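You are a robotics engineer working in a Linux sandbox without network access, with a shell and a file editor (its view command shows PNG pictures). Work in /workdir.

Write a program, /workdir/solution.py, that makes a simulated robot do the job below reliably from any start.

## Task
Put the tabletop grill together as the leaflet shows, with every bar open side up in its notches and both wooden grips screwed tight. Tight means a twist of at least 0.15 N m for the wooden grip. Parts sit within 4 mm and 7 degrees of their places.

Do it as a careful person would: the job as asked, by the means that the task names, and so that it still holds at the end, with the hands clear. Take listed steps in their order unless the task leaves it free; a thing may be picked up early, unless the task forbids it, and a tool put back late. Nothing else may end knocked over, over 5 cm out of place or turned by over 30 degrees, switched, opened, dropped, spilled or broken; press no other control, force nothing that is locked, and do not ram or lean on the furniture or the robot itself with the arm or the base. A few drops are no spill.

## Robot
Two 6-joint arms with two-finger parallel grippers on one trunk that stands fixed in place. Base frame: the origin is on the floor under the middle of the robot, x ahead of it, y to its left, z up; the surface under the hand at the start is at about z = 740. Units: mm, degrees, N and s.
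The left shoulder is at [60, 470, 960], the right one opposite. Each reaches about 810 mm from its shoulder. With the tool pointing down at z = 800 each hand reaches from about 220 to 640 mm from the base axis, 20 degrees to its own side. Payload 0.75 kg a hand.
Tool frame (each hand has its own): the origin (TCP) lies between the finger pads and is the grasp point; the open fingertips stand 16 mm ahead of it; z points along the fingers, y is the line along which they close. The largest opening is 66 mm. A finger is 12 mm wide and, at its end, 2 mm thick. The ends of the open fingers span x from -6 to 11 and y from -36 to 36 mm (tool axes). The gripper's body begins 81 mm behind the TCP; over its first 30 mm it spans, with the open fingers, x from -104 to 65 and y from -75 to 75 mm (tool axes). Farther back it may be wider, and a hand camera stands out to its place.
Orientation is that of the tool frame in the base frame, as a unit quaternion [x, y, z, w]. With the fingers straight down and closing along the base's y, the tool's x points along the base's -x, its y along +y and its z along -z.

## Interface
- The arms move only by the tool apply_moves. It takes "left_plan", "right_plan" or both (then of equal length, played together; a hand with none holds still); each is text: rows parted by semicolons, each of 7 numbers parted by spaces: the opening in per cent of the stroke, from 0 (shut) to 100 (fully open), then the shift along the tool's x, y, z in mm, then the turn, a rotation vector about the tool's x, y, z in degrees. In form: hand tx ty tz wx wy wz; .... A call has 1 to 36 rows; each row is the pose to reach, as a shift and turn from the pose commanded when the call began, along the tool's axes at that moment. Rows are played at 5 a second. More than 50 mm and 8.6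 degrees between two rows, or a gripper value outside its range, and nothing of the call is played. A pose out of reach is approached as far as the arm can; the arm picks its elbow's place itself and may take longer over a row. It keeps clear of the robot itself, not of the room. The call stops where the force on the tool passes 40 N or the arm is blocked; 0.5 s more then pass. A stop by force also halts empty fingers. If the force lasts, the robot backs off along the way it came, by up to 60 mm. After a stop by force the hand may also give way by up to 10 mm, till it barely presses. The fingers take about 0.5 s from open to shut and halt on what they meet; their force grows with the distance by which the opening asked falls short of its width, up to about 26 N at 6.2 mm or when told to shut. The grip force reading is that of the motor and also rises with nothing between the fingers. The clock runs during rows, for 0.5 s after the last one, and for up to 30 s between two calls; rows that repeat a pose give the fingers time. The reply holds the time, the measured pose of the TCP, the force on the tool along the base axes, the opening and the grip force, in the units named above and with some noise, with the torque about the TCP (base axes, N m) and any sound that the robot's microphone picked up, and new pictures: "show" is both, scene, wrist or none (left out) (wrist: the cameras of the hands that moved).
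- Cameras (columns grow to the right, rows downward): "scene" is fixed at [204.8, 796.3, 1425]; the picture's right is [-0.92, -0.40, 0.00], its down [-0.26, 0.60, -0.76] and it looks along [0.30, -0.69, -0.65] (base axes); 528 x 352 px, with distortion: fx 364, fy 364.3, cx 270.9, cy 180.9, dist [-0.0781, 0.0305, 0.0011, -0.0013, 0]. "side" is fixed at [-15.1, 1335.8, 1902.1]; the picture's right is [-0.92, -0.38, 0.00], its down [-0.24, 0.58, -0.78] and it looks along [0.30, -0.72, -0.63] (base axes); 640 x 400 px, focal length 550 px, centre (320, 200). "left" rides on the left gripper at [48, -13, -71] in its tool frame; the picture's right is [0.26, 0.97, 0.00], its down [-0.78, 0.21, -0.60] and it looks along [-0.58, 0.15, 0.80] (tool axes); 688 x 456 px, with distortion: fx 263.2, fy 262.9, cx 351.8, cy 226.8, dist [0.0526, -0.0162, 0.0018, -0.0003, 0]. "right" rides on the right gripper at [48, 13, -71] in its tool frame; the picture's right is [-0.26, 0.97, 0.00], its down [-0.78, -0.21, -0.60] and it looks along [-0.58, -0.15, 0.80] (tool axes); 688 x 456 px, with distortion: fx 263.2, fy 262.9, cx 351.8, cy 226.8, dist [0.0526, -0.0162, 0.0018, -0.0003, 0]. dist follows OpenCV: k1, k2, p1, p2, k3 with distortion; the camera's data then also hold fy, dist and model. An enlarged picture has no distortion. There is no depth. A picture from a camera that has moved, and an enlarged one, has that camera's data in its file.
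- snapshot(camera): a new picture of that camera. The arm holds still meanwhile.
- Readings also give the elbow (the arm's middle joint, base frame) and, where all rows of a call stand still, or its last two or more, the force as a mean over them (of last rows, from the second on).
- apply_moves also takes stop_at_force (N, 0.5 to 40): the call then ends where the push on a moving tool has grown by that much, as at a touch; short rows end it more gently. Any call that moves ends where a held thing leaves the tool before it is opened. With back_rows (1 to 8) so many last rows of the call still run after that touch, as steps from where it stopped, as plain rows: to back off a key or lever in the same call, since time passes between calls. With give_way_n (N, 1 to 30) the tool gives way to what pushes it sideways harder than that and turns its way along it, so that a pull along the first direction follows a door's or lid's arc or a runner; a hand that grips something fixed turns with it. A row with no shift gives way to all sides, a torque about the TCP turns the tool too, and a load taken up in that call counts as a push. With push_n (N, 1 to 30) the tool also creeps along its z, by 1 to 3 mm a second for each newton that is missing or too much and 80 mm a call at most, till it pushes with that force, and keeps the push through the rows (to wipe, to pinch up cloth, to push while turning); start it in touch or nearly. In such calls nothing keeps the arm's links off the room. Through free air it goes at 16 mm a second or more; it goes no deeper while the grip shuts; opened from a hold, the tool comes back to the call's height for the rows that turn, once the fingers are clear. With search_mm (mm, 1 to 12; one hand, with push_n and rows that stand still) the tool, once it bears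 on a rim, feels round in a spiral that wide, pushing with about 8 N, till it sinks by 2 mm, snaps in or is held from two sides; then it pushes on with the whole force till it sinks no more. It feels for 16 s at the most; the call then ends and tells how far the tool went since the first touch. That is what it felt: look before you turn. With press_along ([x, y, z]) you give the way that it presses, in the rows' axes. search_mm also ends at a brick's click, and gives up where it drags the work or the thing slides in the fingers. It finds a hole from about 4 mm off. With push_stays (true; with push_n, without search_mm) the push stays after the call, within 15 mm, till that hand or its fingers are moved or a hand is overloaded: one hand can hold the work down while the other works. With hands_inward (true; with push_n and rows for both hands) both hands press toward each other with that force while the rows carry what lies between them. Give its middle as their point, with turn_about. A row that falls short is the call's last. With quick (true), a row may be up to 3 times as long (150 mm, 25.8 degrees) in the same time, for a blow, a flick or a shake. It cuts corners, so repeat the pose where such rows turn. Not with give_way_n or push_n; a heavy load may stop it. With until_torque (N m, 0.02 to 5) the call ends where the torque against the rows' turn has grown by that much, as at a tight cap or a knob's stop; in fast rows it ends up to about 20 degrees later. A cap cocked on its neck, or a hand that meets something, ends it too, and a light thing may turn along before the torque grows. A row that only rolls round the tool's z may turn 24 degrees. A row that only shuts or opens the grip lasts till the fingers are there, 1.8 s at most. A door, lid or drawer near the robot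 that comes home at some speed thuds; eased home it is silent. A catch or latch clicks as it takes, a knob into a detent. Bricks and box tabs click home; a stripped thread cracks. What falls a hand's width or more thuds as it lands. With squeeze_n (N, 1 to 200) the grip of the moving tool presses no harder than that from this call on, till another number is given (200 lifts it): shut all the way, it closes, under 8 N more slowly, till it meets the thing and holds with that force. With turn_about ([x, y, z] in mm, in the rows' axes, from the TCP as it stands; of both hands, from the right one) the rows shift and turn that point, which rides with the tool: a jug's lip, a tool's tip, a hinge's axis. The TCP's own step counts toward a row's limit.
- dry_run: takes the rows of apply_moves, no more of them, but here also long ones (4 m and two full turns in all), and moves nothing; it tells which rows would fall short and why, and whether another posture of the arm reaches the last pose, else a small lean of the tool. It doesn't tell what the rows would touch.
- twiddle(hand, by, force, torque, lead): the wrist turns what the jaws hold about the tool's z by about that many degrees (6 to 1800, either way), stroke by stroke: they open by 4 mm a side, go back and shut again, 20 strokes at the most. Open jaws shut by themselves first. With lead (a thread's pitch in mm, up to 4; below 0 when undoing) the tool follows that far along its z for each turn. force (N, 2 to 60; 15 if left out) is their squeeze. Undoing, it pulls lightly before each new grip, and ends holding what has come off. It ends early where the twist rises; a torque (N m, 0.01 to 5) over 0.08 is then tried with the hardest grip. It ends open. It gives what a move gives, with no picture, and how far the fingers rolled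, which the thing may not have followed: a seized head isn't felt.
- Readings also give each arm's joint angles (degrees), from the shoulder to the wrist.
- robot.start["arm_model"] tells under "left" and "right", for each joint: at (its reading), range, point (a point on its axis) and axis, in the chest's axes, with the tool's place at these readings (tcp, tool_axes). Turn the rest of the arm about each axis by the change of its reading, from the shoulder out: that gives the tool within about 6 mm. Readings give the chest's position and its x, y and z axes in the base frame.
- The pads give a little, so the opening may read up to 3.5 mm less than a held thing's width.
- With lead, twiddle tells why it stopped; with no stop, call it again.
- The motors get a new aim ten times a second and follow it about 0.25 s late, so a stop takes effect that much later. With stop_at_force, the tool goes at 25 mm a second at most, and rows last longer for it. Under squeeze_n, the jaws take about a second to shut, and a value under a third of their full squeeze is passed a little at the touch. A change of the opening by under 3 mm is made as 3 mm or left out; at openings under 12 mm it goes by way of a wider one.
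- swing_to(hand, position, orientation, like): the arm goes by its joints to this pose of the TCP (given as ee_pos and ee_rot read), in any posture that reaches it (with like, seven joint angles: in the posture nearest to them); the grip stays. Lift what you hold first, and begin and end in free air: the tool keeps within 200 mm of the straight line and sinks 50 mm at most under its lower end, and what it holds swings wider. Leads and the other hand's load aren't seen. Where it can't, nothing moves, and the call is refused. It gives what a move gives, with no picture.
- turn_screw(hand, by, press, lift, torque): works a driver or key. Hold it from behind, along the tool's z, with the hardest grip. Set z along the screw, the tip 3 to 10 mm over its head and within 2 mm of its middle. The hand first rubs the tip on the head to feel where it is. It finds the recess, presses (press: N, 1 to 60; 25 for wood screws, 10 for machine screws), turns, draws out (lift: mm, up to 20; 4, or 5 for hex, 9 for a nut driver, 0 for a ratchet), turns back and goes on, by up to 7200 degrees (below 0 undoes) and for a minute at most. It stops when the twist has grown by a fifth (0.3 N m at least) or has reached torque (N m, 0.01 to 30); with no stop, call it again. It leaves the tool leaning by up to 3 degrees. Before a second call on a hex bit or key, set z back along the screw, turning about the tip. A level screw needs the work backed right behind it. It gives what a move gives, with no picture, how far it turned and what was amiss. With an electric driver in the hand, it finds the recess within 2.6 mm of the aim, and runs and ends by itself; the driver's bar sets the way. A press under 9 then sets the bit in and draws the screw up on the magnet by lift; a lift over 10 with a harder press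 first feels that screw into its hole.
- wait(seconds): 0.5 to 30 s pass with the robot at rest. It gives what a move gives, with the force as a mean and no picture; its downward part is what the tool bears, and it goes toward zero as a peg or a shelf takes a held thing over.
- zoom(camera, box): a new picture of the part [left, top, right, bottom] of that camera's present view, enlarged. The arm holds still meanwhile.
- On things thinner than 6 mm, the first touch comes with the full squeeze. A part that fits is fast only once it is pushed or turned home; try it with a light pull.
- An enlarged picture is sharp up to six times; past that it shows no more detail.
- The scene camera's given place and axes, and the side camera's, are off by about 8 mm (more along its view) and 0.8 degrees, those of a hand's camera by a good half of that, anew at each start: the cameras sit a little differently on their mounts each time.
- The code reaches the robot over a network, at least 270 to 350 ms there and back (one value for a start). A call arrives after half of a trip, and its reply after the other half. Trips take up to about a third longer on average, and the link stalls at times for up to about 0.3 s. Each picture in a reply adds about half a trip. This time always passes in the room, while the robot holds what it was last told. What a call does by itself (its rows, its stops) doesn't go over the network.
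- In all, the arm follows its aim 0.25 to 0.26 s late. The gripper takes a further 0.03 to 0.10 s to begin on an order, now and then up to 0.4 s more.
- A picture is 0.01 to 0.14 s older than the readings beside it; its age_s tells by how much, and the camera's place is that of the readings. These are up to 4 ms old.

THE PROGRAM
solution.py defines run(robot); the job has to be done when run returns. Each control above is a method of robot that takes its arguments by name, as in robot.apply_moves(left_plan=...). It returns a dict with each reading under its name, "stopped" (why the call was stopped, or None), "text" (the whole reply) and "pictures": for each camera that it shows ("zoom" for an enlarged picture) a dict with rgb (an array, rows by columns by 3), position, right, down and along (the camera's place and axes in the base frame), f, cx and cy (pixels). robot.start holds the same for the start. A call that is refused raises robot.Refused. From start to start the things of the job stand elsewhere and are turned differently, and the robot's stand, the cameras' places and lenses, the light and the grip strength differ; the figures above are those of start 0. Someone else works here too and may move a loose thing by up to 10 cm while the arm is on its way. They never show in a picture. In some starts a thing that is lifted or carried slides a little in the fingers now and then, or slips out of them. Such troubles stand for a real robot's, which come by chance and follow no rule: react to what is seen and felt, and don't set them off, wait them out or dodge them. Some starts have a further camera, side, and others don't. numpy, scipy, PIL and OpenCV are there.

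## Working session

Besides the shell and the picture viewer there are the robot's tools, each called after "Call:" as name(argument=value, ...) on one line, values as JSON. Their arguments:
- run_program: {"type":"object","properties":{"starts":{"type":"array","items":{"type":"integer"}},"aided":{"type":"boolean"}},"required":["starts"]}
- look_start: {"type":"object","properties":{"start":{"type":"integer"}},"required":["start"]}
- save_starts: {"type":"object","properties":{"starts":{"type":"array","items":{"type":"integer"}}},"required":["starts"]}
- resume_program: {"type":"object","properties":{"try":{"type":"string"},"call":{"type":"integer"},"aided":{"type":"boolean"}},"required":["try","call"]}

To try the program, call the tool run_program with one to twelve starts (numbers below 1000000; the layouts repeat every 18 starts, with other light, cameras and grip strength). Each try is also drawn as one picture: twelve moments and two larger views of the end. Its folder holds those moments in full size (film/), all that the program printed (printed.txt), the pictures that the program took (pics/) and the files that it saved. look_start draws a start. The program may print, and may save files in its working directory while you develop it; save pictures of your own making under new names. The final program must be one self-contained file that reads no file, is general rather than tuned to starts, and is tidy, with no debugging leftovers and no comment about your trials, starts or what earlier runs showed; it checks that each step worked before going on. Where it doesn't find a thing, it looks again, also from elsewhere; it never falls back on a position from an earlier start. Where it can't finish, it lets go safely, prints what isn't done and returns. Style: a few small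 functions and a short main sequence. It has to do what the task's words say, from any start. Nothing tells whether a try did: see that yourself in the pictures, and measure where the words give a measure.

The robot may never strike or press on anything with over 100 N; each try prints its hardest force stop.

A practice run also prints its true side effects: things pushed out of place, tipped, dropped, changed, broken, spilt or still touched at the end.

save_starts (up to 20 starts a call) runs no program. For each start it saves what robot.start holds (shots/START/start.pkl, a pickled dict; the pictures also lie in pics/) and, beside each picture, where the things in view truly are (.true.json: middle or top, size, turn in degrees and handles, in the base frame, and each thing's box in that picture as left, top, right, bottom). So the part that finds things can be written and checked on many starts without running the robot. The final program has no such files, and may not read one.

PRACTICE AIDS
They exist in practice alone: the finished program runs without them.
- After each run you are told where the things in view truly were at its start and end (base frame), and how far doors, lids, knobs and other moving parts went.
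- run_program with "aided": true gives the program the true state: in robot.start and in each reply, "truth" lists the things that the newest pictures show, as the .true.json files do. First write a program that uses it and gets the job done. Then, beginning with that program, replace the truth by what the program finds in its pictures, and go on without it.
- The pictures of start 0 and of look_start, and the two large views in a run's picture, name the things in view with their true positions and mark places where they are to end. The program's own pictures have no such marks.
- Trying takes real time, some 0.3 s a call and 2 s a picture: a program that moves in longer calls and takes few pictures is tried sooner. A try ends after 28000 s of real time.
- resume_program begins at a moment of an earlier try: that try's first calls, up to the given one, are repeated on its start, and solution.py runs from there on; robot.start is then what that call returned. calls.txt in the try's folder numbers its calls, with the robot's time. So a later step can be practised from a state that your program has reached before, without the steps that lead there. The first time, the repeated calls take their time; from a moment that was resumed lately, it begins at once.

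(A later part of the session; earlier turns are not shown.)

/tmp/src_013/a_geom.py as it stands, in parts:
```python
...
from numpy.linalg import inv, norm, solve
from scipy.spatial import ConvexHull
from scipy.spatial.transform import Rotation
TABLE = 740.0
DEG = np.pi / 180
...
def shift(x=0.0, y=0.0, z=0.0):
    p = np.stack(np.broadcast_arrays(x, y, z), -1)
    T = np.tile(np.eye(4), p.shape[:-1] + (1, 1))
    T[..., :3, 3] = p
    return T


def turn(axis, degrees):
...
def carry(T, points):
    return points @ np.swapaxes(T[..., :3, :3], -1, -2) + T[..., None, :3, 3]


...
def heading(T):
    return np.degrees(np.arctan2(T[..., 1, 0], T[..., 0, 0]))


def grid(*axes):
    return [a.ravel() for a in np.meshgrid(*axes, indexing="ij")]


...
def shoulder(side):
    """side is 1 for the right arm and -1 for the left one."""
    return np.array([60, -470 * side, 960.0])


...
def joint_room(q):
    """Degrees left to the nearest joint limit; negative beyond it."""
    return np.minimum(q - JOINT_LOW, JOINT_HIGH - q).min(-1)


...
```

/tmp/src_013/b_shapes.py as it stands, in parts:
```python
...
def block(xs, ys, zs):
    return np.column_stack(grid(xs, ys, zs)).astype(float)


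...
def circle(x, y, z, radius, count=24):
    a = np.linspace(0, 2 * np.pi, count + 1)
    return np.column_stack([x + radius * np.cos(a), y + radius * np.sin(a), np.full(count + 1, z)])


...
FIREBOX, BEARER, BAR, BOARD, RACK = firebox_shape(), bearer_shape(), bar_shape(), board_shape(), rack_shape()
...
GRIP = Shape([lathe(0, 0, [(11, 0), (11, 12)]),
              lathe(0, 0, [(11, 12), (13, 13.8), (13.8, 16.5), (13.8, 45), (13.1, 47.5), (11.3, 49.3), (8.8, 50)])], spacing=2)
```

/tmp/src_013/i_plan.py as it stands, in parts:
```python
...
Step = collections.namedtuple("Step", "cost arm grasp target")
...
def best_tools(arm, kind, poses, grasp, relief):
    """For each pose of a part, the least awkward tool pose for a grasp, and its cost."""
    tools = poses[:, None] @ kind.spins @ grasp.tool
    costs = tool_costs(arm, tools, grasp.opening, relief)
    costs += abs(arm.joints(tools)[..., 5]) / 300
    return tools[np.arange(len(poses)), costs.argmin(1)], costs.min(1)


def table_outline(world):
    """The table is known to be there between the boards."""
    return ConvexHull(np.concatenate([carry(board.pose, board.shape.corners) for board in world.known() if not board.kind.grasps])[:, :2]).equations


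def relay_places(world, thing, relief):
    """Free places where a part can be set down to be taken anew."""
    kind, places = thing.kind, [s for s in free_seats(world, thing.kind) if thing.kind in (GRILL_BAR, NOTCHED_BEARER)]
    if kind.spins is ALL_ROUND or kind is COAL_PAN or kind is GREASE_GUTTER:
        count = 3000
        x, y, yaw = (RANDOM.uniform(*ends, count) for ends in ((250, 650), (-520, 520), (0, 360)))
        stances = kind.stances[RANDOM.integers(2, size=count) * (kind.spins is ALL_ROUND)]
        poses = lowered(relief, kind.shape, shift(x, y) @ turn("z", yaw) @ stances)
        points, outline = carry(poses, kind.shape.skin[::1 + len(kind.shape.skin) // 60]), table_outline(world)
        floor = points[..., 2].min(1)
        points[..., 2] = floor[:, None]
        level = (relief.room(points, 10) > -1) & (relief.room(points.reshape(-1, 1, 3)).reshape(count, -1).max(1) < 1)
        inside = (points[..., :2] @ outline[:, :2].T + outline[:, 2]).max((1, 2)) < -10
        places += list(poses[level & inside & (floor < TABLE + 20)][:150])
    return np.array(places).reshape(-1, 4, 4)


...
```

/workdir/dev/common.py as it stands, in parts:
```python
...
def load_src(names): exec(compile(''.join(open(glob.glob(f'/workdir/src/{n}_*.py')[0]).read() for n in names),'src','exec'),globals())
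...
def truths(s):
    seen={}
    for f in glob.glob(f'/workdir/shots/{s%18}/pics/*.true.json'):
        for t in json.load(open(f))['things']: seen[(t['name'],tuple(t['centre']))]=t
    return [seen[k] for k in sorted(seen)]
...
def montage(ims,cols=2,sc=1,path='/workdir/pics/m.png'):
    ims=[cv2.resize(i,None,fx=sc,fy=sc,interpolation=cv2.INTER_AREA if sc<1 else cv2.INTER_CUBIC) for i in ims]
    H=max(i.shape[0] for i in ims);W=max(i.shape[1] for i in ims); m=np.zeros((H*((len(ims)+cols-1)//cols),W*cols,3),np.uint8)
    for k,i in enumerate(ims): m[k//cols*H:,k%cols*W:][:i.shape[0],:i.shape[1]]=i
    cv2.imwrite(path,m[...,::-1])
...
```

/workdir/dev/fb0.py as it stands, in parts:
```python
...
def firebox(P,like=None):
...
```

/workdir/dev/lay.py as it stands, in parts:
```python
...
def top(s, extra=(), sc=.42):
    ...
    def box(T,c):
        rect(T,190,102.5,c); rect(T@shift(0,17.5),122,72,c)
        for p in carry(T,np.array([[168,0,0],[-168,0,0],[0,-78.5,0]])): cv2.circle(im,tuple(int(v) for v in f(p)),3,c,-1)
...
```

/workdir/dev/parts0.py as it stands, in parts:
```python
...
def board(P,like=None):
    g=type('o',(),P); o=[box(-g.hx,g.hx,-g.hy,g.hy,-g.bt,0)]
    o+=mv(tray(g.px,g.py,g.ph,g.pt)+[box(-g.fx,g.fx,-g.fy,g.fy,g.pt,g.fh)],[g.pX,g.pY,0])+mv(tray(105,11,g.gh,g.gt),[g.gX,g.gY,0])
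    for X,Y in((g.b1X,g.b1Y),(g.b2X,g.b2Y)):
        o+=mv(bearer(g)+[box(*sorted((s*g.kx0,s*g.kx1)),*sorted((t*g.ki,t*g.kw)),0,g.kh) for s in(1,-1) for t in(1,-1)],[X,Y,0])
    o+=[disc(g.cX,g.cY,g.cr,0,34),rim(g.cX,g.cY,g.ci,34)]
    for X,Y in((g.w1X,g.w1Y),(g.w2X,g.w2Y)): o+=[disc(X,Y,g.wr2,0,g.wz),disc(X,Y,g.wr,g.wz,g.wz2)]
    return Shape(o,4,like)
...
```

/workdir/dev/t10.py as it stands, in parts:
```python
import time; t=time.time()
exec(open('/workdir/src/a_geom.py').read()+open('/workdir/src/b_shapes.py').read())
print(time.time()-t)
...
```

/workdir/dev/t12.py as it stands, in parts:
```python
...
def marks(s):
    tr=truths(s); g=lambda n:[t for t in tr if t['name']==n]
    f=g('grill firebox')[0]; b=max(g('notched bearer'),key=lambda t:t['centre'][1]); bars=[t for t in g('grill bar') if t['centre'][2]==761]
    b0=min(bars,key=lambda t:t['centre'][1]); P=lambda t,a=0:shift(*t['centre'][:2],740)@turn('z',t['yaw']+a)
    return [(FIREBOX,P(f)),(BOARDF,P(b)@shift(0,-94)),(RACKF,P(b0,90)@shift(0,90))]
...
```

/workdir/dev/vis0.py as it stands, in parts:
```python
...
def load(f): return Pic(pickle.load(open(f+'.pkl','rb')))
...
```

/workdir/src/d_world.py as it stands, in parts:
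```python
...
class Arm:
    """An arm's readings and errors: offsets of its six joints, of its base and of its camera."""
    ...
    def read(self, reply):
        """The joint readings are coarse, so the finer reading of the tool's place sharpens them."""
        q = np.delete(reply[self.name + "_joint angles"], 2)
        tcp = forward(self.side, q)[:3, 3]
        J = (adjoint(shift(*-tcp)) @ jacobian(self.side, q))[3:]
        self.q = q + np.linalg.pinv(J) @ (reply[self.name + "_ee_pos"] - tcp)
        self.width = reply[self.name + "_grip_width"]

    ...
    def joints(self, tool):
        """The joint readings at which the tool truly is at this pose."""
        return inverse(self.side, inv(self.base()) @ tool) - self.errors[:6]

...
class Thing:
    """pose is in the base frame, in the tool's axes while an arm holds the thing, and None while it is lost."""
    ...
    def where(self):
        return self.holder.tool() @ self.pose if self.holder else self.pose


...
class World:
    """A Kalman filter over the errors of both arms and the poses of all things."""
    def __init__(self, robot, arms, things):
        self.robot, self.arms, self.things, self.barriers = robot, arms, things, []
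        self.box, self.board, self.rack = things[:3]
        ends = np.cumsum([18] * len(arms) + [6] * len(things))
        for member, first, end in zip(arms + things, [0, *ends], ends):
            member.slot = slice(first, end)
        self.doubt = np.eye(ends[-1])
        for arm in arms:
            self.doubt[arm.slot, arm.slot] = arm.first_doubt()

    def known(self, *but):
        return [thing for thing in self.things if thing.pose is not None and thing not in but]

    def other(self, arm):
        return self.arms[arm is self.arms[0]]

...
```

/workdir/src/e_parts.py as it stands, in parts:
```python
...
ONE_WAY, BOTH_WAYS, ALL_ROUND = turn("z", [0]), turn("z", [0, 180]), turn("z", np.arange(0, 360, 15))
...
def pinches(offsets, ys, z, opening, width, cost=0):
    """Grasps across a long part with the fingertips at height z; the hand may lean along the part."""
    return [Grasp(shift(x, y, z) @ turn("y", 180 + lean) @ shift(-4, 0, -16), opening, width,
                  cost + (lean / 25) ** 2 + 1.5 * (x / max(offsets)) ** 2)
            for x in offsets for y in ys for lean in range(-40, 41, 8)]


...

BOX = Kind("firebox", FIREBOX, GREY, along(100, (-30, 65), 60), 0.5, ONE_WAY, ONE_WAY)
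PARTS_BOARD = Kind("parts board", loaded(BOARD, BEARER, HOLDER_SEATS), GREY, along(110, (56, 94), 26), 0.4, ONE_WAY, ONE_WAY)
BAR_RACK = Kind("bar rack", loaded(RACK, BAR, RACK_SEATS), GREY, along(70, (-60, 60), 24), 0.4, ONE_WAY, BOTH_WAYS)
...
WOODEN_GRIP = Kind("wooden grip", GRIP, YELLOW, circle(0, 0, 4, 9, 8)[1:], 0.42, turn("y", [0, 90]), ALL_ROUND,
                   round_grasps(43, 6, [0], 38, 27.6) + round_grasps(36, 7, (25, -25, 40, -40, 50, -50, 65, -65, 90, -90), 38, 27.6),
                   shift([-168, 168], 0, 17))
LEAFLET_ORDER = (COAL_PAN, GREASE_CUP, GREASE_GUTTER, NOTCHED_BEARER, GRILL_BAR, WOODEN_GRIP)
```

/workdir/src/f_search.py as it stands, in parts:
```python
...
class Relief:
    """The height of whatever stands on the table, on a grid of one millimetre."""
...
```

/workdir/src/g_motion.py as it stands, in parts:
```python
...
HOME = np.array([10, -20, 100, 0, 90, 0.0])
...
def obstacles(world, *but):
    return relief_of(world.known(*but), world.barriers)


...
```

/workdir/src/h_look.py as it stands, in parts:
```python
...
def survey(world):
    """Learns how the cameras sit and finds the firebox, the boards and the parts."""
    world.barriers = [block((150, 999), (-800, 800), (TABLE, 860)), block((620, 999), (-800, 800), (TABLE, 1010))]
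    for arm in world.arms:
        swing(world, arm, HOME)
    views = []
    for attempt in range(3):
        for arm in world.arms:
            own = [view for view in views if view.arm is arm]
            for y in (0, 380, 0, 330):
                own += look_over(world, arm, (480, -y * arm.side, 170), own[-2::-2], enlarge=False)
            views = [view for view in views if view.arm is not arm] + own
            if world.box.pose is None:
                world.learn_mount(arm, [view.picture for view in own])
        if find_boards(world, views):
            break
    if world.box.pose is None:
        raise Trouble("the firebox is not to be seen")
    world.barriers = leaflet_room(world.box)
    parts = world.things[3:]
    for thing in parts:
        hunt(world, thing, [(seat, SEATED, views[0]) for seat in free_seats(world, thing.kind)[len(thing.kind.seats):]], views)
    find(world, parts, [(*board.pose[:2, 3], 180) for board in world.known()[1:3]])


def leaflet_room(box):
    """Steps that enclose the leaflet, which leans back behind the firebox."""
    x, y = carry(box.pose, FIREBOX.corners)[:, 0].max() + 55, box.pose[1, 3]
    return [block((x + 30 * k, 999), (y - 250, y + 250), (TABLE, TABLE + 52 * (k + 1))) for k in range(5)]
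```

View /workdir/pics/m.png

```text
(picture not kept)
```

```bash
cd /workdir; for r in runs/017_start1 runs/017_start9; do echo $r; grep -E "turned|shut|step|back|height|STOP" $r/log.txt | cut -c1-150 | awk 'NR<22 || NR%4==0'; done | head -70
cat > dev/t26.py <<'E'
exec(open("/workdir/dev/common.py").read()); load_src('a'); np.set_printoptions(precision=2,suppress=True,linewidth=200)
R=[[] for _ in range(6)]
for d in sys.argv[1:]:
    for n,q0,path,sense,aim,q1,held,onward in (M:=pickle.load(open(d+'/moves.pkl','rb'))):
        prev=globals().get('S'+n); globals()['S'+n]=(sense,aim,q1)
        if onward and prev is not None and np.allclose(prev[2],q0,atol=.05):
            for j in range(6): R[j].append((path[-1][j]-q0[j],q1[j]-q0[j],aim[j]-prev[1][j],sense[j]*prev[0][j]))
for j in range(6):
    w,g,a,f=np.array(R[j]).T; o=[]
    for name,k in(('same',(f>0)&(abs(w)>.03)),('flip',(f<0)),('still',abs(w)<=.03)):
        e=((g-w)*np.sign(w))[k]; o.append(f"{name} n={k.sum()} want {np.median(abs(w[k])):.2f} over {np.median(e):.2f}+-{e.std():.2f}")
    print(j,*o,sep=' | ')
E
python3 dev/t26.py runs/016_start* runs/017_start*
```

```text
runs/017_start1
[  65   135] turned 176 roll 154.2 tcp [ 0.81  0.38 55.32] w 26.3 T [-0.06, -0.19, 0.1] F [-5.1, -8.9, 16.3] g 33.0
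[  69   141] height c=[ 391.4 -232.1  785.6] yaw=-119.4 tilt=0.2 seat1 [-0.15  0.12  3.56  0.09  0.49  3.53]
[  73   147] shut roll -154.9 tcp [ 0.31  0.87 56.78] w 26.6 T [-0.15, 0.27, 0.03] F [1.7, 2.2, 3.8] g 12.7
[  74   152] turned 485 roll 154.6 tcp [ 0.14  0.06 56.08] w 26.6 T [-0.09, 0.34, 0.03] F [1.6, 1.7, 1.1] g 12.2
[  78   158] height c=[ 391.4 -232.1  785.6] yaw=-119.4 tilt=0.2 seat1 [-0.15  0.12  3.61 -0.09  0.76  3.53]
[  81   162] shut roll -154.8 tcp [ 0.21  0.39 55.98] w 26.6 T [-0.04, 0.17, -0.02] F [-0.2, -0.8, 0.7] g 12.1
[  82   167] turned 794 roll 154.0 tcp [ 0.88  0.51 55.37] w 26.6 T [0.07, -0.21, 0.06] F [-2.7, -1.0, 1.3] g 12.7
[  86   174] height c=[ 391.4 -232.1  785.6] yaw=-119.4 tilt=0.2 seat1 [-0.15  0.12  3.63 -0.13  0.96  3.53]
[  91   179] shut roll -153.8 tcp [ 0.25  0.44 57.14] w 26.6 T [-0.07, 0.23, -0.02] F [1.0, -0.6, 2.8] g 13.0
[  92   186] turned 1102 roll 154.2 tcp [ 0.53  0.44 56.43] w 26.6 T [-0.02, 0.01, 0.13] F [-0.9, -2.6, 0.6] g 16.3
[  96   193] height c=[ 391.4 -232.1  785.6] yaw=-119.4 tilt=0.2 seat1 [-0.15  0.12  3.62 -0.09  1.02  3.53]
[  99   196] shut roll -154.7 tcp [ 0.27  0.76 56.62] w 26.6 T [-0.28, 0.26, 0.04] F [1.4, 1.2, 1.6] g 11.9
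[ 100   201] turned 1411 roll 154.1 tcp [ 0.48  0.37 56.12] w 26.6 T [0.07, 0.03, 0.0] F [-1.6, -1.8, 0.6] g 17.0
[ 104   208] height c=[ 391.4 -232.1  785.6] yaw=-119.4 tilt=0.2 seat1 [-0.16  0.12  3.6  -0.    0.95  3.52]
[ 106   210] shut roll -154.7 tcp [ 0.47 -0.21 56.03] w 26.6 T [-0.16, -0.01, 0.01] F [-1.2, -1.8, 0.8] g 12.3
[ 107   218] STOPPED apply_moves stopped in row 18 (right hand): the torque grew by the amount asked; the commanded pose is now the measured one
[ 107   218] turned 1666 roll 100.8 tcp [ 0.25  0.29 56.52] w 26.6 T [0.05, -0.11, -0.09] F [-1.3, -1.3, -0.4] g 12.7
[ 109   219] height c=[ 391.4 -232.1  785.6] yaw=-119.4 tilt=0.2 seat1 [-0.16  0.12  3.61 -0.02  0.92  3.52]
[ 116   228] shut roll -1.0 tcp [ 2.37 -1.66 53.6 ] w 26.6 T [-0.09, 0.04, -0.06] F [0.3, 0.6, -0.5] g 12.7
[ 117   229] step roll -0.6 tcp [ 2.36 -1.56 53.6 ] w 26.6 T [-0.15, 0.29, 0.14] F [2.8, 2.2, -0.1] g 13.1
[ 118   230] step roll 0.4 tcp [ 2.25 -1.58 53.69] w 26.6 T [-0.15, 0.09, 0.21] F [2.1, 2.4, 1.0] g 12.9
[ 121   233] step roll 5.6 tcp [ 1.97 -1.47 53.78] w 26.6 T [-0.17, 0.32, 0.11] F [4.9, 3.4, -0.1] g 12.7
[ 125   237] step roll 11.1 tcp [ 1.97 -1.89 54.1 ] w 26.6 T [-0.1, 0.19, 0.16] F [3.0, 3.0, -0.1] g 12.8
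[ 129   241] step roll 20.2 tcp [ 1.38 -2.43 54.19] w 26.6 T [0.07, -0.1, 0.22] F [-5.6, -1.9, 0.1] g 16.5
[ 133   246] step roll 40.4 tcp [ 0.46 -3.47 54.31] w 26.6 T [-0.22, 0.27, 0.18] F [-2.5, 2.2, 0.2] g 16.4
[ 137   251] step roll 60.8 tcp [-2.06 -4.69 54.91] w 25.5 T [-0.22, 0.32, 0.23] F [0.4, 5.0, 0.2] g 13.7
[ 141   256] step roll 80.4 tcp [-5.96 -6.61 55.49] w 23.0 T [-0.01, 0.32, 0.22] F [-0.1, 8.4, 1.6] g 14.2
runs/017_start9
[  60   138] turned 179 roll 154.2 tcp [ 0.73  0.46 55.92] w 26.3 T [-0.39, 0.13, 0.04] F [2.8, -0.2, 13.6] g 23.5
[  64   145] height c=[ 416.1 -180.1  787.9] yaw=-119.3 tilt=0.6 seat1 [0.13 0.56 1.05 0.62 1.13 5.86]
[  69   151] shut roll -154.7 tcp [ 0.49  0.96 65.66] w 25.9 T [0.15, -0.2, -0.02] F [-5.5, -6.1, -1.8] g 24.2
[  70   157] turned 488 roll 154.6 tcp [ 0.5   0.78 64.78] w 25.9 T [-0.02, 0.0, 0.03] F [0.4, -1.6, -1.3] g 24.2
[  74   163] height c=[ 416.1 -180.   787.4] yaw=-119.3 tilt=0.5 seat1 [0.15 0.51 1.03 0.74 1.08 5.45]
[  79   170] shut roll -153.5 tcp [ 0.04  0.94 58.17] w 26.3 T [-0.17, 0.13, 0.03] F [-3.1, -1.8, 0.7] g 24.1
[  80   177] turned 796 roll 154.4 tcp [ 0.04  0.95 57.78] w 26.3 T [0.01, 0.41, -0.03] F [-0.7, -1.6, 2.0] g 23.6
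[  84   183] height c=[ 416.2 -180.   787.4] yaw=-119.3 tilt=0.5 seat1 [0.13 0.47 0.98 0.91 0.94 5.41]
[  86   186] shut roll -155.4 tcp [ 0.1   1.09 59.62] w 26.3 T [0.06, -0.24, 0.02] F [-5.6, -3.2, -1.4] g 23.8
[  87   195] turned 1106 roll 154.1 tcp [-0.    0.89 59.12] w 26.3 T [0.1, 0.17, 0.06] F [-5.0, -5.6, -0.2] g 23.9
[  91   201] height c=[ 416.3 -179.9  786.8] yaw=-119.3 tilt=0.5 seat1 [0.11 0.47 0.98 1.14 1.19 4.79]
[  93   204] shut roll -154.7 tcp [ 0.29  0.44 58.43] w 26.3 T [-0.11, 0.18, 0.03] F [4.2, 2.2, -0.1] g 24.2
[  94   210] turned 1414 roll 154.3 tcp [ 0.69  0.45 57.94] w 26.3 T [0.21, 0.05, 0.07] F [-2.5, -1.9, 1.1] g 23.7
[  98   216] height c=[ 416.2 -179.9  786. ] yaw=-119.3 tilt=0.5 seat1 [0.1  0.45 1.02 0.86 1.22 3.98]
[ 103   222] shut roll -154.5 tcp [ 0.35 -0.58 57.95] w 26.3 T [0.18, -0.33, 0.1] F [-6.4, -4.7, 0.0] g 23.8
[ 104   224] STOPPED apply_moves stopped in row 3 (right hand): the torque grew by the amount asked; the commanded pose is now the measured one
[ 104   224] turned 1441 roll -128.4 tcp [-0.25 -0.66 58.06] w 26.3 T [0.26, -0.29, -0.29] F [-3.0, -2.0, 0.0] g 24.0
[ 106   225] height c=[ 416.2 -179.9  785.8] yaw=-119.3 tilt=0.5 seat1 [0.08 0.44 0.98 0.94 1.21 3.84]
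[ 113   235] shut roll -2.5 tcp [ 0.96 -0.61 53.54] w 26.3 T [0.07, -0.4, -0.14] F [-2.4, -2.5, -1.1] g 24.4
[ 114   236] step roll -2.6 tcp [ 0.95 -0.6  53.55] w 26.3 T [-0.41, 0.1, 0.07] F [5.8, 2.6, 0.9] g 23.7
[ 115   237] step roll -2.1 tcp [ 0.95 -0.58 53.56] w 26.3 T [-0.32, 0.17, 0.31] F [3.4, 1.2, -0.3] g 23.6
[ 118   240] step roll 2.3 tcp [ 0.78 -0.5  53.64] w 26.3 T [-0.31, 0.17, 0.35] F [4.1, 2.9, 0.4] g 24.6
[ 122   245] step roll 8.1 tcp [ 0.64 -1.41 53.84] w 26.3 T [-0.08, -0.01, 0.39] F [-1.6, -2.4, 0.0] g 24.0
[ 126   249] step roll 18.1 tcp [ 0.36 -0.89 54.05] w 26.3 T [-0.21, 0.0, 0.28] F [3.9, 1.4, 0.1] g 24.0
[ 130   254] step roll 37.7 tcp [ 0.25 -1.09 54.46] w 26.3 T [-0.27, 0.11, 0.29] F [1.3, 2.1, 0.3] g 24.5
[ 134   259] step roll 57.6 tcp [-0.06 -0.78 55.26] w 26.3 T [-0.23, 0.06, 0.36] F [0.8, -1.0, 0.2] g 23.8
[ 138   264] step roll 78.0 tcp [ 0.05 -0.79 55.25] w 26.3 T [-0.23, 0.27, 0.24] F [4.2, 1.8, -0.8] g 23.6Traceback (most recent call last):
  File "/workdir/dev/t26.py", line 4, in <module>
    for n,q0,path,sense,aim,q1,held,onward in (M:=pickle.load(open(d+'/moves.pkl','rb'))):
                                                              ~~~~^^^^^^^^^^^^^^^^^^^^^
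FileNotFoundError: [Errno 2] No such file or directory: 'runs/016_start1/moves.pkl'
```

```bash
cd /workdir; ls runs/*/moves.pkl; python3 dev/t26.py runs/017_start*; sed -n '/^\[  6[4-9]/p' runs/017_start9/log.txt | cut -c1-190;  grep -E "height|turned|STOP|see" runs/017_start11/log.txt | cut -c1-170 | tail -24
```

```text
runs/013_start11/moves.pkl
[  64   145]   see 64 left f919 firebox0:166/0.89/0.2 board1:30/0.90/0.2 bearer6:42/0.91/0.1 bearer7:52/0.96/0.1 bar14!:99/0.31/0.5 grip16:39/0.82/0.8
[  64   145] height c=[ 416.1 -180.1  787.9] yaw=-119.3 tilt=0.6 seat1 [0.13 0.56 1.05 0.62 1.13 5.86]
[  65   147]     nudge right moved [ 1.23  1.3  10.42] err [1.25 0.03 2.39] max 1.3 elbow 91 F [0.0, -1.5, -5.4]
[  66   148]     nudge right moved [-1.48  0.77  1.12] err [-0.36  0.82  3.51] max 1.0 elbow 90 F [-0.7, 0.0, -5.7]
[  67   149]     nudge right moved [ 0.97 -0.62  1.27] err [0.68 0.17 4.78] max 0.8 elbow 90 F [3.0, 2.4, -7.0]
[  68   150]     nudge right moved [-0.57  0.64  0.83] err [0.04 0.87 5.61] max 1.0 elbow 90 F [-1.9, -0.1, -4.9]
[  68   150] centred roll -154.6 tcp [-0.8   0.08 65.47] w 35.5 T [0.11, -0.25, -0.01] F [-1.9, -0.1, -4.9] g 0.1
[  69   151] shut roll -154.7 tcp [ 0.49  0.96 65.66] w 25.9 T [0.15, -0.2, -0.02] F [-5.5, -6.1, -1.8] g 24.2
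[  44   112]   see 44 left f908 firebox0:193/0.82/0.5 board1:115/0.97/0.8 bearer6:66/0.91/0.5 grip16:61/0.77/0.1
[  57   127]   see 57 left f912 firebox0:153/0.65/0.5 board1:62/0.92/0.2 grip16:27/0.56/0.1
[  58   132] turned 165 roll 154.3 tcp [ 1.64 -1.81 55.13] w 26.2 T [-0.37, 0.24, 0.11] F [-5.3, -10.5, 15.8] g 25.1
[  62   139]   see 62 left f908 firebox0:169/0.82/0.8 board1:89/0.95/0.1
[  62   139] height c=[ 396.  -140.5  785.6] yaw=-105.1 tilt=2.0 seat1 [-0.12 -1.97  0.41  1.43 -0.22  3.57]
[  66   148] turned 476 roll 154.4 tcp [-0.39 -0.23 58.5 ] w 26.8 T [0.07, -0.03, 0.01] F [0.7, 0.5, -0.5] g 9.3
[  70   155]   see 70 left f903 firebox0:182/0.83/0.1 board1:112/0.96/0.2 bearer6:34/0.91/0.3
[  70   155] height c=[ 396.  -140.5  785.6] yaw=-105.1 tilt=2.0 seat1 [-0.12 -1.97  0.4   1.38 -0.2   3.56]
[  76   170] turned 783 roll 154.4 tcp [-0.59  0.   56.21] w 26.8 T [-0.04, 0.09, 0.02] F [-1.5, -2.2, -0.3] g 9.0
[  80   177]   see 80 left f898 firebox0:178/0.85/0.1 board1:99/0.94/0.0
[  80   177] height c=[ 396.  -140.5  785.6] yaw=-105.1 tilt=2.0 seat1 [-0.12 -1.97  0.41  1.24 -0.2   3.56]
[  83   187] turned 1093 roll 154.4 tcp [-0.52 -0.22 57.58] w 26.8 T [-0.23, 0.23, 0.03] F [0.0, -0.3, -0.1] g 8.9
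[  87   194]   see 87 left f899 firebox0:179/0.85/0.1 board1:104/0.96/0.1
[  87   194] height c=[ 396.  -140.5  785.6] yaw=-105.1 tilt=2.0 seat1 [-0.12 -1.97  0.41  1.24 -0.13  3.56]
[  93   206] turned 1402 roll 154.4 tcp [-0.9  -0.03 59.05] w 26.8 T [-0.2, 0.27, 0.03] F [3.2, 2.1, 0.7] g 8.5
[  97   212]   see 97 left f898 firebox0:179/0.84/0.1 board1:106/0.96/0.1
[  97   212] height c=[ 396.  -140.5  785.6] yaw=-105.1 tilt=2.0 seat1 [-0.12 -1.97  0.43  1.27 -0.03  3.55]
[ 103   223] STOPPED apply_moves stopped in row 10 (right hand): the held thing left the tool; the commanded pose is now the measured one
[ 103   223] turned 1537 roll -20.0 tcp [ 9.26  2.28 58.22] w 3.0 T [0.12, -0.17, -0.03] F [-2.3, -2.7, -0.1] g 0.2
[ 105   224]   see 105 left f895 firebox0!:172/0.13/0.1 board1:97/0.96/0.1 bearer6:68/0.94/0.2
[ 105   224] height c=[ 396.  -140.5  785.6] yaw=-105.1 tilt=2.0 seat1 [-0.12 -1.97  0.43  1.27 -0.06  3.55]
[ 129   258] STOPPED apply_moves stopped in row 2 (right hand): the held thing left the tool; the commanded pose is now the measured one
[ 144   278]   see 144 left f895 firebox0!:188/0.13/0.1 board1:150/0.88/0.1 pan3:60/0.84/0.6 gutter5:63/0.97/0.4 bearer6:187/0.93/0.2 bearer7:83/0.99/0.3 grip16!:52/0.09/
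[ 144   278] height c=[ 396.  -140.5  785.6] yaw=-105.1 tilt=2.0 seat1 [-0.12 -1.97  0.43  1.31 -0.09  3.56]Traceback (most recent call last):
  File "/workdir/dev/t26.py", line 4, in <module>
    for n,q0,path,sense,aim,q1,held,onward in (M:=pickle.load(open(d+'/moves.pkl','rb'))):
                                                              ~~~~^^^^^^^^^^^^^^^^^^^^^
FileNotFoundError: [Errno 2] No such file or directory: 'runs/017_start1/moves.pkl'
```

```bash
cd /workdir
python3 - <<'E'
import re
p='/workdir/src/a_geom.py'; s=open(p).read()
s=s.replace("from scipy.spatial import ConvexHull","from scipy import ndimage\nfrom scipy.spatial import ConvexHull"); open(p,'w').write(s)
p='/workdir/src/e_parts.py'; s=open(p).read()
s=s.replace("shift([-168, 168], 0, 17))","shift([-168, 168], 0, 19))"); open(p,'w').write(s)
E
cat > src/k_drag.py <<'E'
# ---------------------------------------------------------------- drawing the firebox within reach

WALL_PINCHES = pinches((-95, 0, 95), [88], 83, 18, 3) + pinches((-70, 0, 70), [-53], 83, 18, 3) + [
    grasp._replace(tool=shift(y=17.5) @ turn("z", 90) @ grasp.tool) for grasp in pinches((-30, 30), (-120.5, 120.5), 83, 18, 3)]
FOOTPRINT = np.concatenate([block(np.linspace(-190, 190, 21), (-102.5, 102.5), [0]), block((-190, 190), np.arange(-82, 83, 20.5), [0])])
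GYRATION = 130


def shortfall(poses, spare=0):
    """How far the seats lie out of reach at each pose of the firebox. A stud needs an upright hand."""
    total = 0
    for kind in LEAFLET_ORDER:
        seats = carry(poses, kind.seats[:, :3, 3])
        distance = np.min([norm((seats - shoulder(side))[..., :2], axis=-1) for side in (1, -1)], 0).max(-1)
        total += np.maximum(0, distance + spare - (570 if kind is WOODEN_GRIP else 635)) * (2 if kind is WOODEN_GRIP else 0.5)
    return total


def drag_map(world):
    """A function that tells of poses of the firebox how crowded it is there, and how far from a good place."""
    start = world.box.pose
    taken = obstacles(world, world.box, *world.riders(world.box)).maps[0] > TABLE
    taken[:, :int(max(170, world.table[:, 0].min() - 55))] = True
    gaps = ndimage.distance_transform_edt(~taken) - ndimage.distance_transform_edt(taken)
    low, step = np.array([-100, start[0, 3] - 250, start[1, 3] - 200]), np.array([4, 10, 10])
    spots = shift(*grid(low[1] + 10 * np.arange(32), low[2] + 10 * np.arange(41)), TABLE).reshape(32, 41, 4, 4)
    crowding, value = np.zeros((2, 51, 32, 41))
    for k in range(51):
        poses = spots @ turn("z", heading(start) + low[0] + 4 * k)
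        cells = Relief.cells(carry(poses, FOOTPRINT))
        crowding[k] = (np.maximum(0, 22 - gaps[cells[..., 1], cells[..., 0]].min(-1)) / 6) ** 2
        value[k] = 4 * shortfall(poses, 20) + 4 * crowding[k]
    lengths = 10 * norm(np.indices((3, 3, 3)) - 1, axis=0)
    for _ in range(60):
        value = np.minimum(value, ndimage.grey_erosion(value + crowding, structure=-lengths, mode="nearest") + crowding)

    def look_up(poses):
        places = np.stack([heading(poses @ inv(start)), poses[..., 0, 3], poses[..., 1, 3]], -1)
        return [ndimage.map_coordinates(m, np.moveaxis((places - low) / step, -1, 0), order=1, cval=1e4) for m in (crowding, value)]

    return look_up


def trailed(pose, point, pulls):
    """The poses of the firebox after a point of it is drawn by each of the pulls; it trails like a cart."""
    lever = point - pose[..., :3, 3]
    angle = np.cross(lever, pulls)[..., 2] / (GYRATION ** 2 + (lever[..., :2] ** 2).sum(-1)) / DEG
    return shift(*(point + pulls).T) @ turn("z", angle) @ shift(*-point.T) @ pose


def best_drag(world):
    """The pinch on a wall, and the pose to draw the firebox to, that help most."""
    look_up, relief, start = drag_map(world), obstacles(world), world.box.pose
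    pulls, steps = circle(0, 0, 0, 10)[1:], [Step(look_up(start[None])[1][0] + 8, None, None, None)]
    for arm, grasp in itertools.product(world.arms, WALL_PINCHES):
        tools, costs = best_tools(arm, BOX, start[None], grasp, relief)
        if costs[0] < np.inf:
            pose, point, cost = start, carry(tools[0], np.array([[4, 0, 10]])), costs[0]
            for k in range(7):
                pose = trailed(pose, point + k * pulls, pulls)
                crowding, value = look_up(pose)
                room = joint_room(arm.joints(shift(z=20) @ pose @ inv(start) @ tools[0]))
                cost = cost + 2 * crowding + 2 + np.where(room > 3, 0, np.inf)
                steps.append(Step((cost + value).min(), arm, grasp, pose[(cost + value).argmin()]))
    return min(steps, key=lambda step: step.cost)

E
python3 - <<'E'
p='/workdir/src/d_world.py'; s=open(p).read()
s=s.replace('''    def other(self, arm):''','''    def riders(self, board):
        """The parts that stand on a board, or in the firebox."""
        parts = [thing for thing in self.known() if thing.kind.grasps and not thing.holder and not board.kind.grasps]
        return [part for part in parts if (abs(inv(board.pose) @ part.pose)[:2, 3] < board.shape.high[:2]).all()]

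    def other(self, arm):''')
open(p,'w').write(s)
p='/workdir/src/e_parts.py'; s=open(p).read()
s=s.replace('0.5, ONE_WAY, ONE_WAY)','0.5, ONE_WAY, ONE_WAY)'); open(p,'w').write(s)
E
grep -n "spins" src/*.py | cut -c1-170
```

```text
src/e_parts.py:3:Kind = collections.namedtuple("Kind", "name shape tint core least stances spins grasps seats", defaults=[(), ()])
src/f_search.py:73:    turns = np.concatenate([turn("z", yaws[yaws < 360 / (len(kind.spins) if stance[2, 2] > 0.9 else 1)]) @ stance
src/h_look.py:69:    step = step_of(inv(place @ shift(*thing.shape.middle)) @ thing.pose @ thing.kind.spins @ shift(*thing.shape.middle))
src/h_look.py:70:    ends = step[:, :3] * np.maximum(0.5, np.array([0, 1, 1]) * thing.shape.high[0] * DEG) * (1, 1, len(thing.kind.spins) < 3)
src/i_plan.py:10:    if kind.spins is ALL_ROUND and pose[2, 2] < 0.95:
src/i_plan.py:33:    tools = poses[:, None] @ kind.spins @ grasp.tool
src/i_plan.py:47:    if kind.spins is ALL_ROUND or kind is COAL_PAN or kind is GREASE_GUTTER:
src/i_plan.py:50:        stances = kind.stances[RANDOM.integers(2, size=count) * (kind.spins is ALL_ROUND)]
src/j_skills.py:86:    unlike = [unit(thing.where()[:3, 0] * sign) for sign in (1, -1)] if thing.kind.spins is BOTH_WAYS else []
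```

```bash
cd /workdir; python3 - <<'E'
p='/workdir/src/k_drag.py'; s=open(p).read()
a=s.index("WALL_PINCHES ="); b=s.index("FOOTPRINT =")
s=s[:a]+'''WALL_PINCHES = [grasp._replace(tool=shift(y=17.5) @ turn("z", yaw) @ grasp.tool) for yaw in (0, 90, 180, 270) for grasp in
                (pinches((-30, 30), (-120.5, 120.5), 83, 18, 3) if yaw % 180 else pinches((-75, 0, 75), (-70.5, 70.5), 83, 18, 3))]
'''+s[b:]
open(p,'w').write(s)
p='/workdir/src/i_plan.py'; s=open(p).read()
a=s.index("def table_outline"); b=s.index("def relay_places")
s=s[:a]+s[b:]
s=s.replace("table_outline(world)","ConvexHull(world.table).equations")
open(p,'w').write(s)
p='/workdir/src/h_look.py'; s=open(p).read()
s=s.replace("    world.barriers = leaflet_room(world.box)\n","    world.barriers = leaflet_room(world.box)\n    world.table = np.concatenate([carry(board.pose, board.shape.corners)[:, :2] for board in world.known()])\n")
open(p,'w').write(s)
p='/workdir/src/d_world.py'; s=open(p).read()
s=s.replace("self.robot, self.arms, self.things, self.barriers = robot, arms, things, []","self.robot, self.arms, self.things, self.barriers, self.table = robot, arms, things, [], None")
open(p,'w').write(s)
E
cat > dev/t27.py <<'E'
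# offline drag + routes from the true layouts
exec(open('lay.py').read().split("if __name__=='__main__': montage")[0]); load_src('defghijk')
KN={k.name.split()[-1]:k for k in LEAFLET_ORDER}
def truepose(t):
    sh=KN[t['name'].split()[-1]].shape; R=turn('z',t['yaw']+(90 if sh is BAR else 0))
    if sh is GRIP and t['tilt']: R=R@turn('y',t['tilt'])
    if sh is BAR and t['tilt']>30: R=R@turn('x',61)
    if sh is BAR: return shift(*t['centre'])@R@shift(z=-6.5)
    return shift(*t['centre'])@R@shift(*-sh.middle)
def trueworld(s):
    st=pickle.load(open(f'../shots/{s}/start.pkl','rb')); arms=[Arm(h,st) for h in('left','right')]
    for a in arms: a.q=HOME.copy()
    tr=[t for t in truths(s) if t['name'].split()[-1] in KN]; parts=[Thing(KN[t['name'].split()[-1]]) for t in tr]
    w=World(None,arms,[Thing(k) for k in(BOX,PARTS_BOARD,BAR_RACK)]+parts)
    for t,m,sh in zip(w.things,marks(s),(FIREBOX,BOARD,RACK)): t.pose=m[1]; t.shape=sh
    w.barriers=leaflet_room(w.box); w.table=np.concatenate([carry(b.pose,b.shape.corners)[:,:2] for b in w.known()])
    for p,t in zip(parts,tr): p.pose=truepose(t)
    return w
def simdrag(w,c=130):
    global GYRATION
    P=[]; o=[]
    for _ in range(14):
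        if shortfall(w.box.pose)==0: break
        st=best_drag(w)
        if st.arm is None: o.append('stuck'); break
        p=carry(w.box.pose@st.grasp.tool,np.array([[4,0,10]])); d=carry(st.target@st.grasp.tool,np.array([[4,0,10]]))-p; T=w.box.pose; g=GYRATION; GYRATION=c
        for k in range(7): T=trailed(T,p+k*d/7,d/7)
        GYRATION=g; w.box.pose=T[0]; P.append(T[0]); o.append(f"{st.arm.name[0]}{norm(d):.0f}/{drag_map(w)(T)[0][0]:.0f}")
    return P,o
if __name__=='__main__':
    ims=[]
    for s in map(int,sys.argv[2:]):
        w=trueworld(s); t0=time.time(); s0=shortfall(w.box.pose); P,o=simdrag(w,float(sys.argv[1]))
        print(s,round(s0),'->',round(shortfall(w.box.pose)),*o,round(time.time()-t0),flush=True)
        if P: ims.append(top(s,[(T,(170,200,255)) for T in P[:-1]]+[(P[-1],(255,0,0))]))
    montage(ims,4,.75)
E
cd dev; time python3 t27.py 130 $(seq 0 17)
```

```text
0 420 -> 191 l70/0 l70/0 r60/0 l10/0 l20/2 l10/3 l10/4 r10/6 r10/8 stuck 12
1 0 -> 0 0
2 21 -> 0 l70/0 1
3 343 -> 0 l70/0 l70/0 l30/0 3
4 166 -> 46 r60/0 r20/0 r10/1 r10/4 stuck 6
5 0 -> 0 0
6 230 -> 0 r70/0 r50/0 r60/0 r20/1 l10/1 r10/2 r10/4 9
7 196 -> 0 l70/0 l60/0 2
8 61 -> 0 l70/0 1
9 0 -> 0 0
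10 171 -> 0 l70/0 l30/0 2
11 0 -> 0 0
12 272 -> 0 l70/0 l70/0 l30/0 4
13 0 -> 0 0
14 196 -> 41 r70/0 r70/0 r20/0 r20/2 stuck 6
15 12 -> 0 r70/0 1
16 0 -> 0 0
17 53 -> 0 l70/0 1
real	0m49.365s
user	0m49.126s
sys	0m1.031s
```

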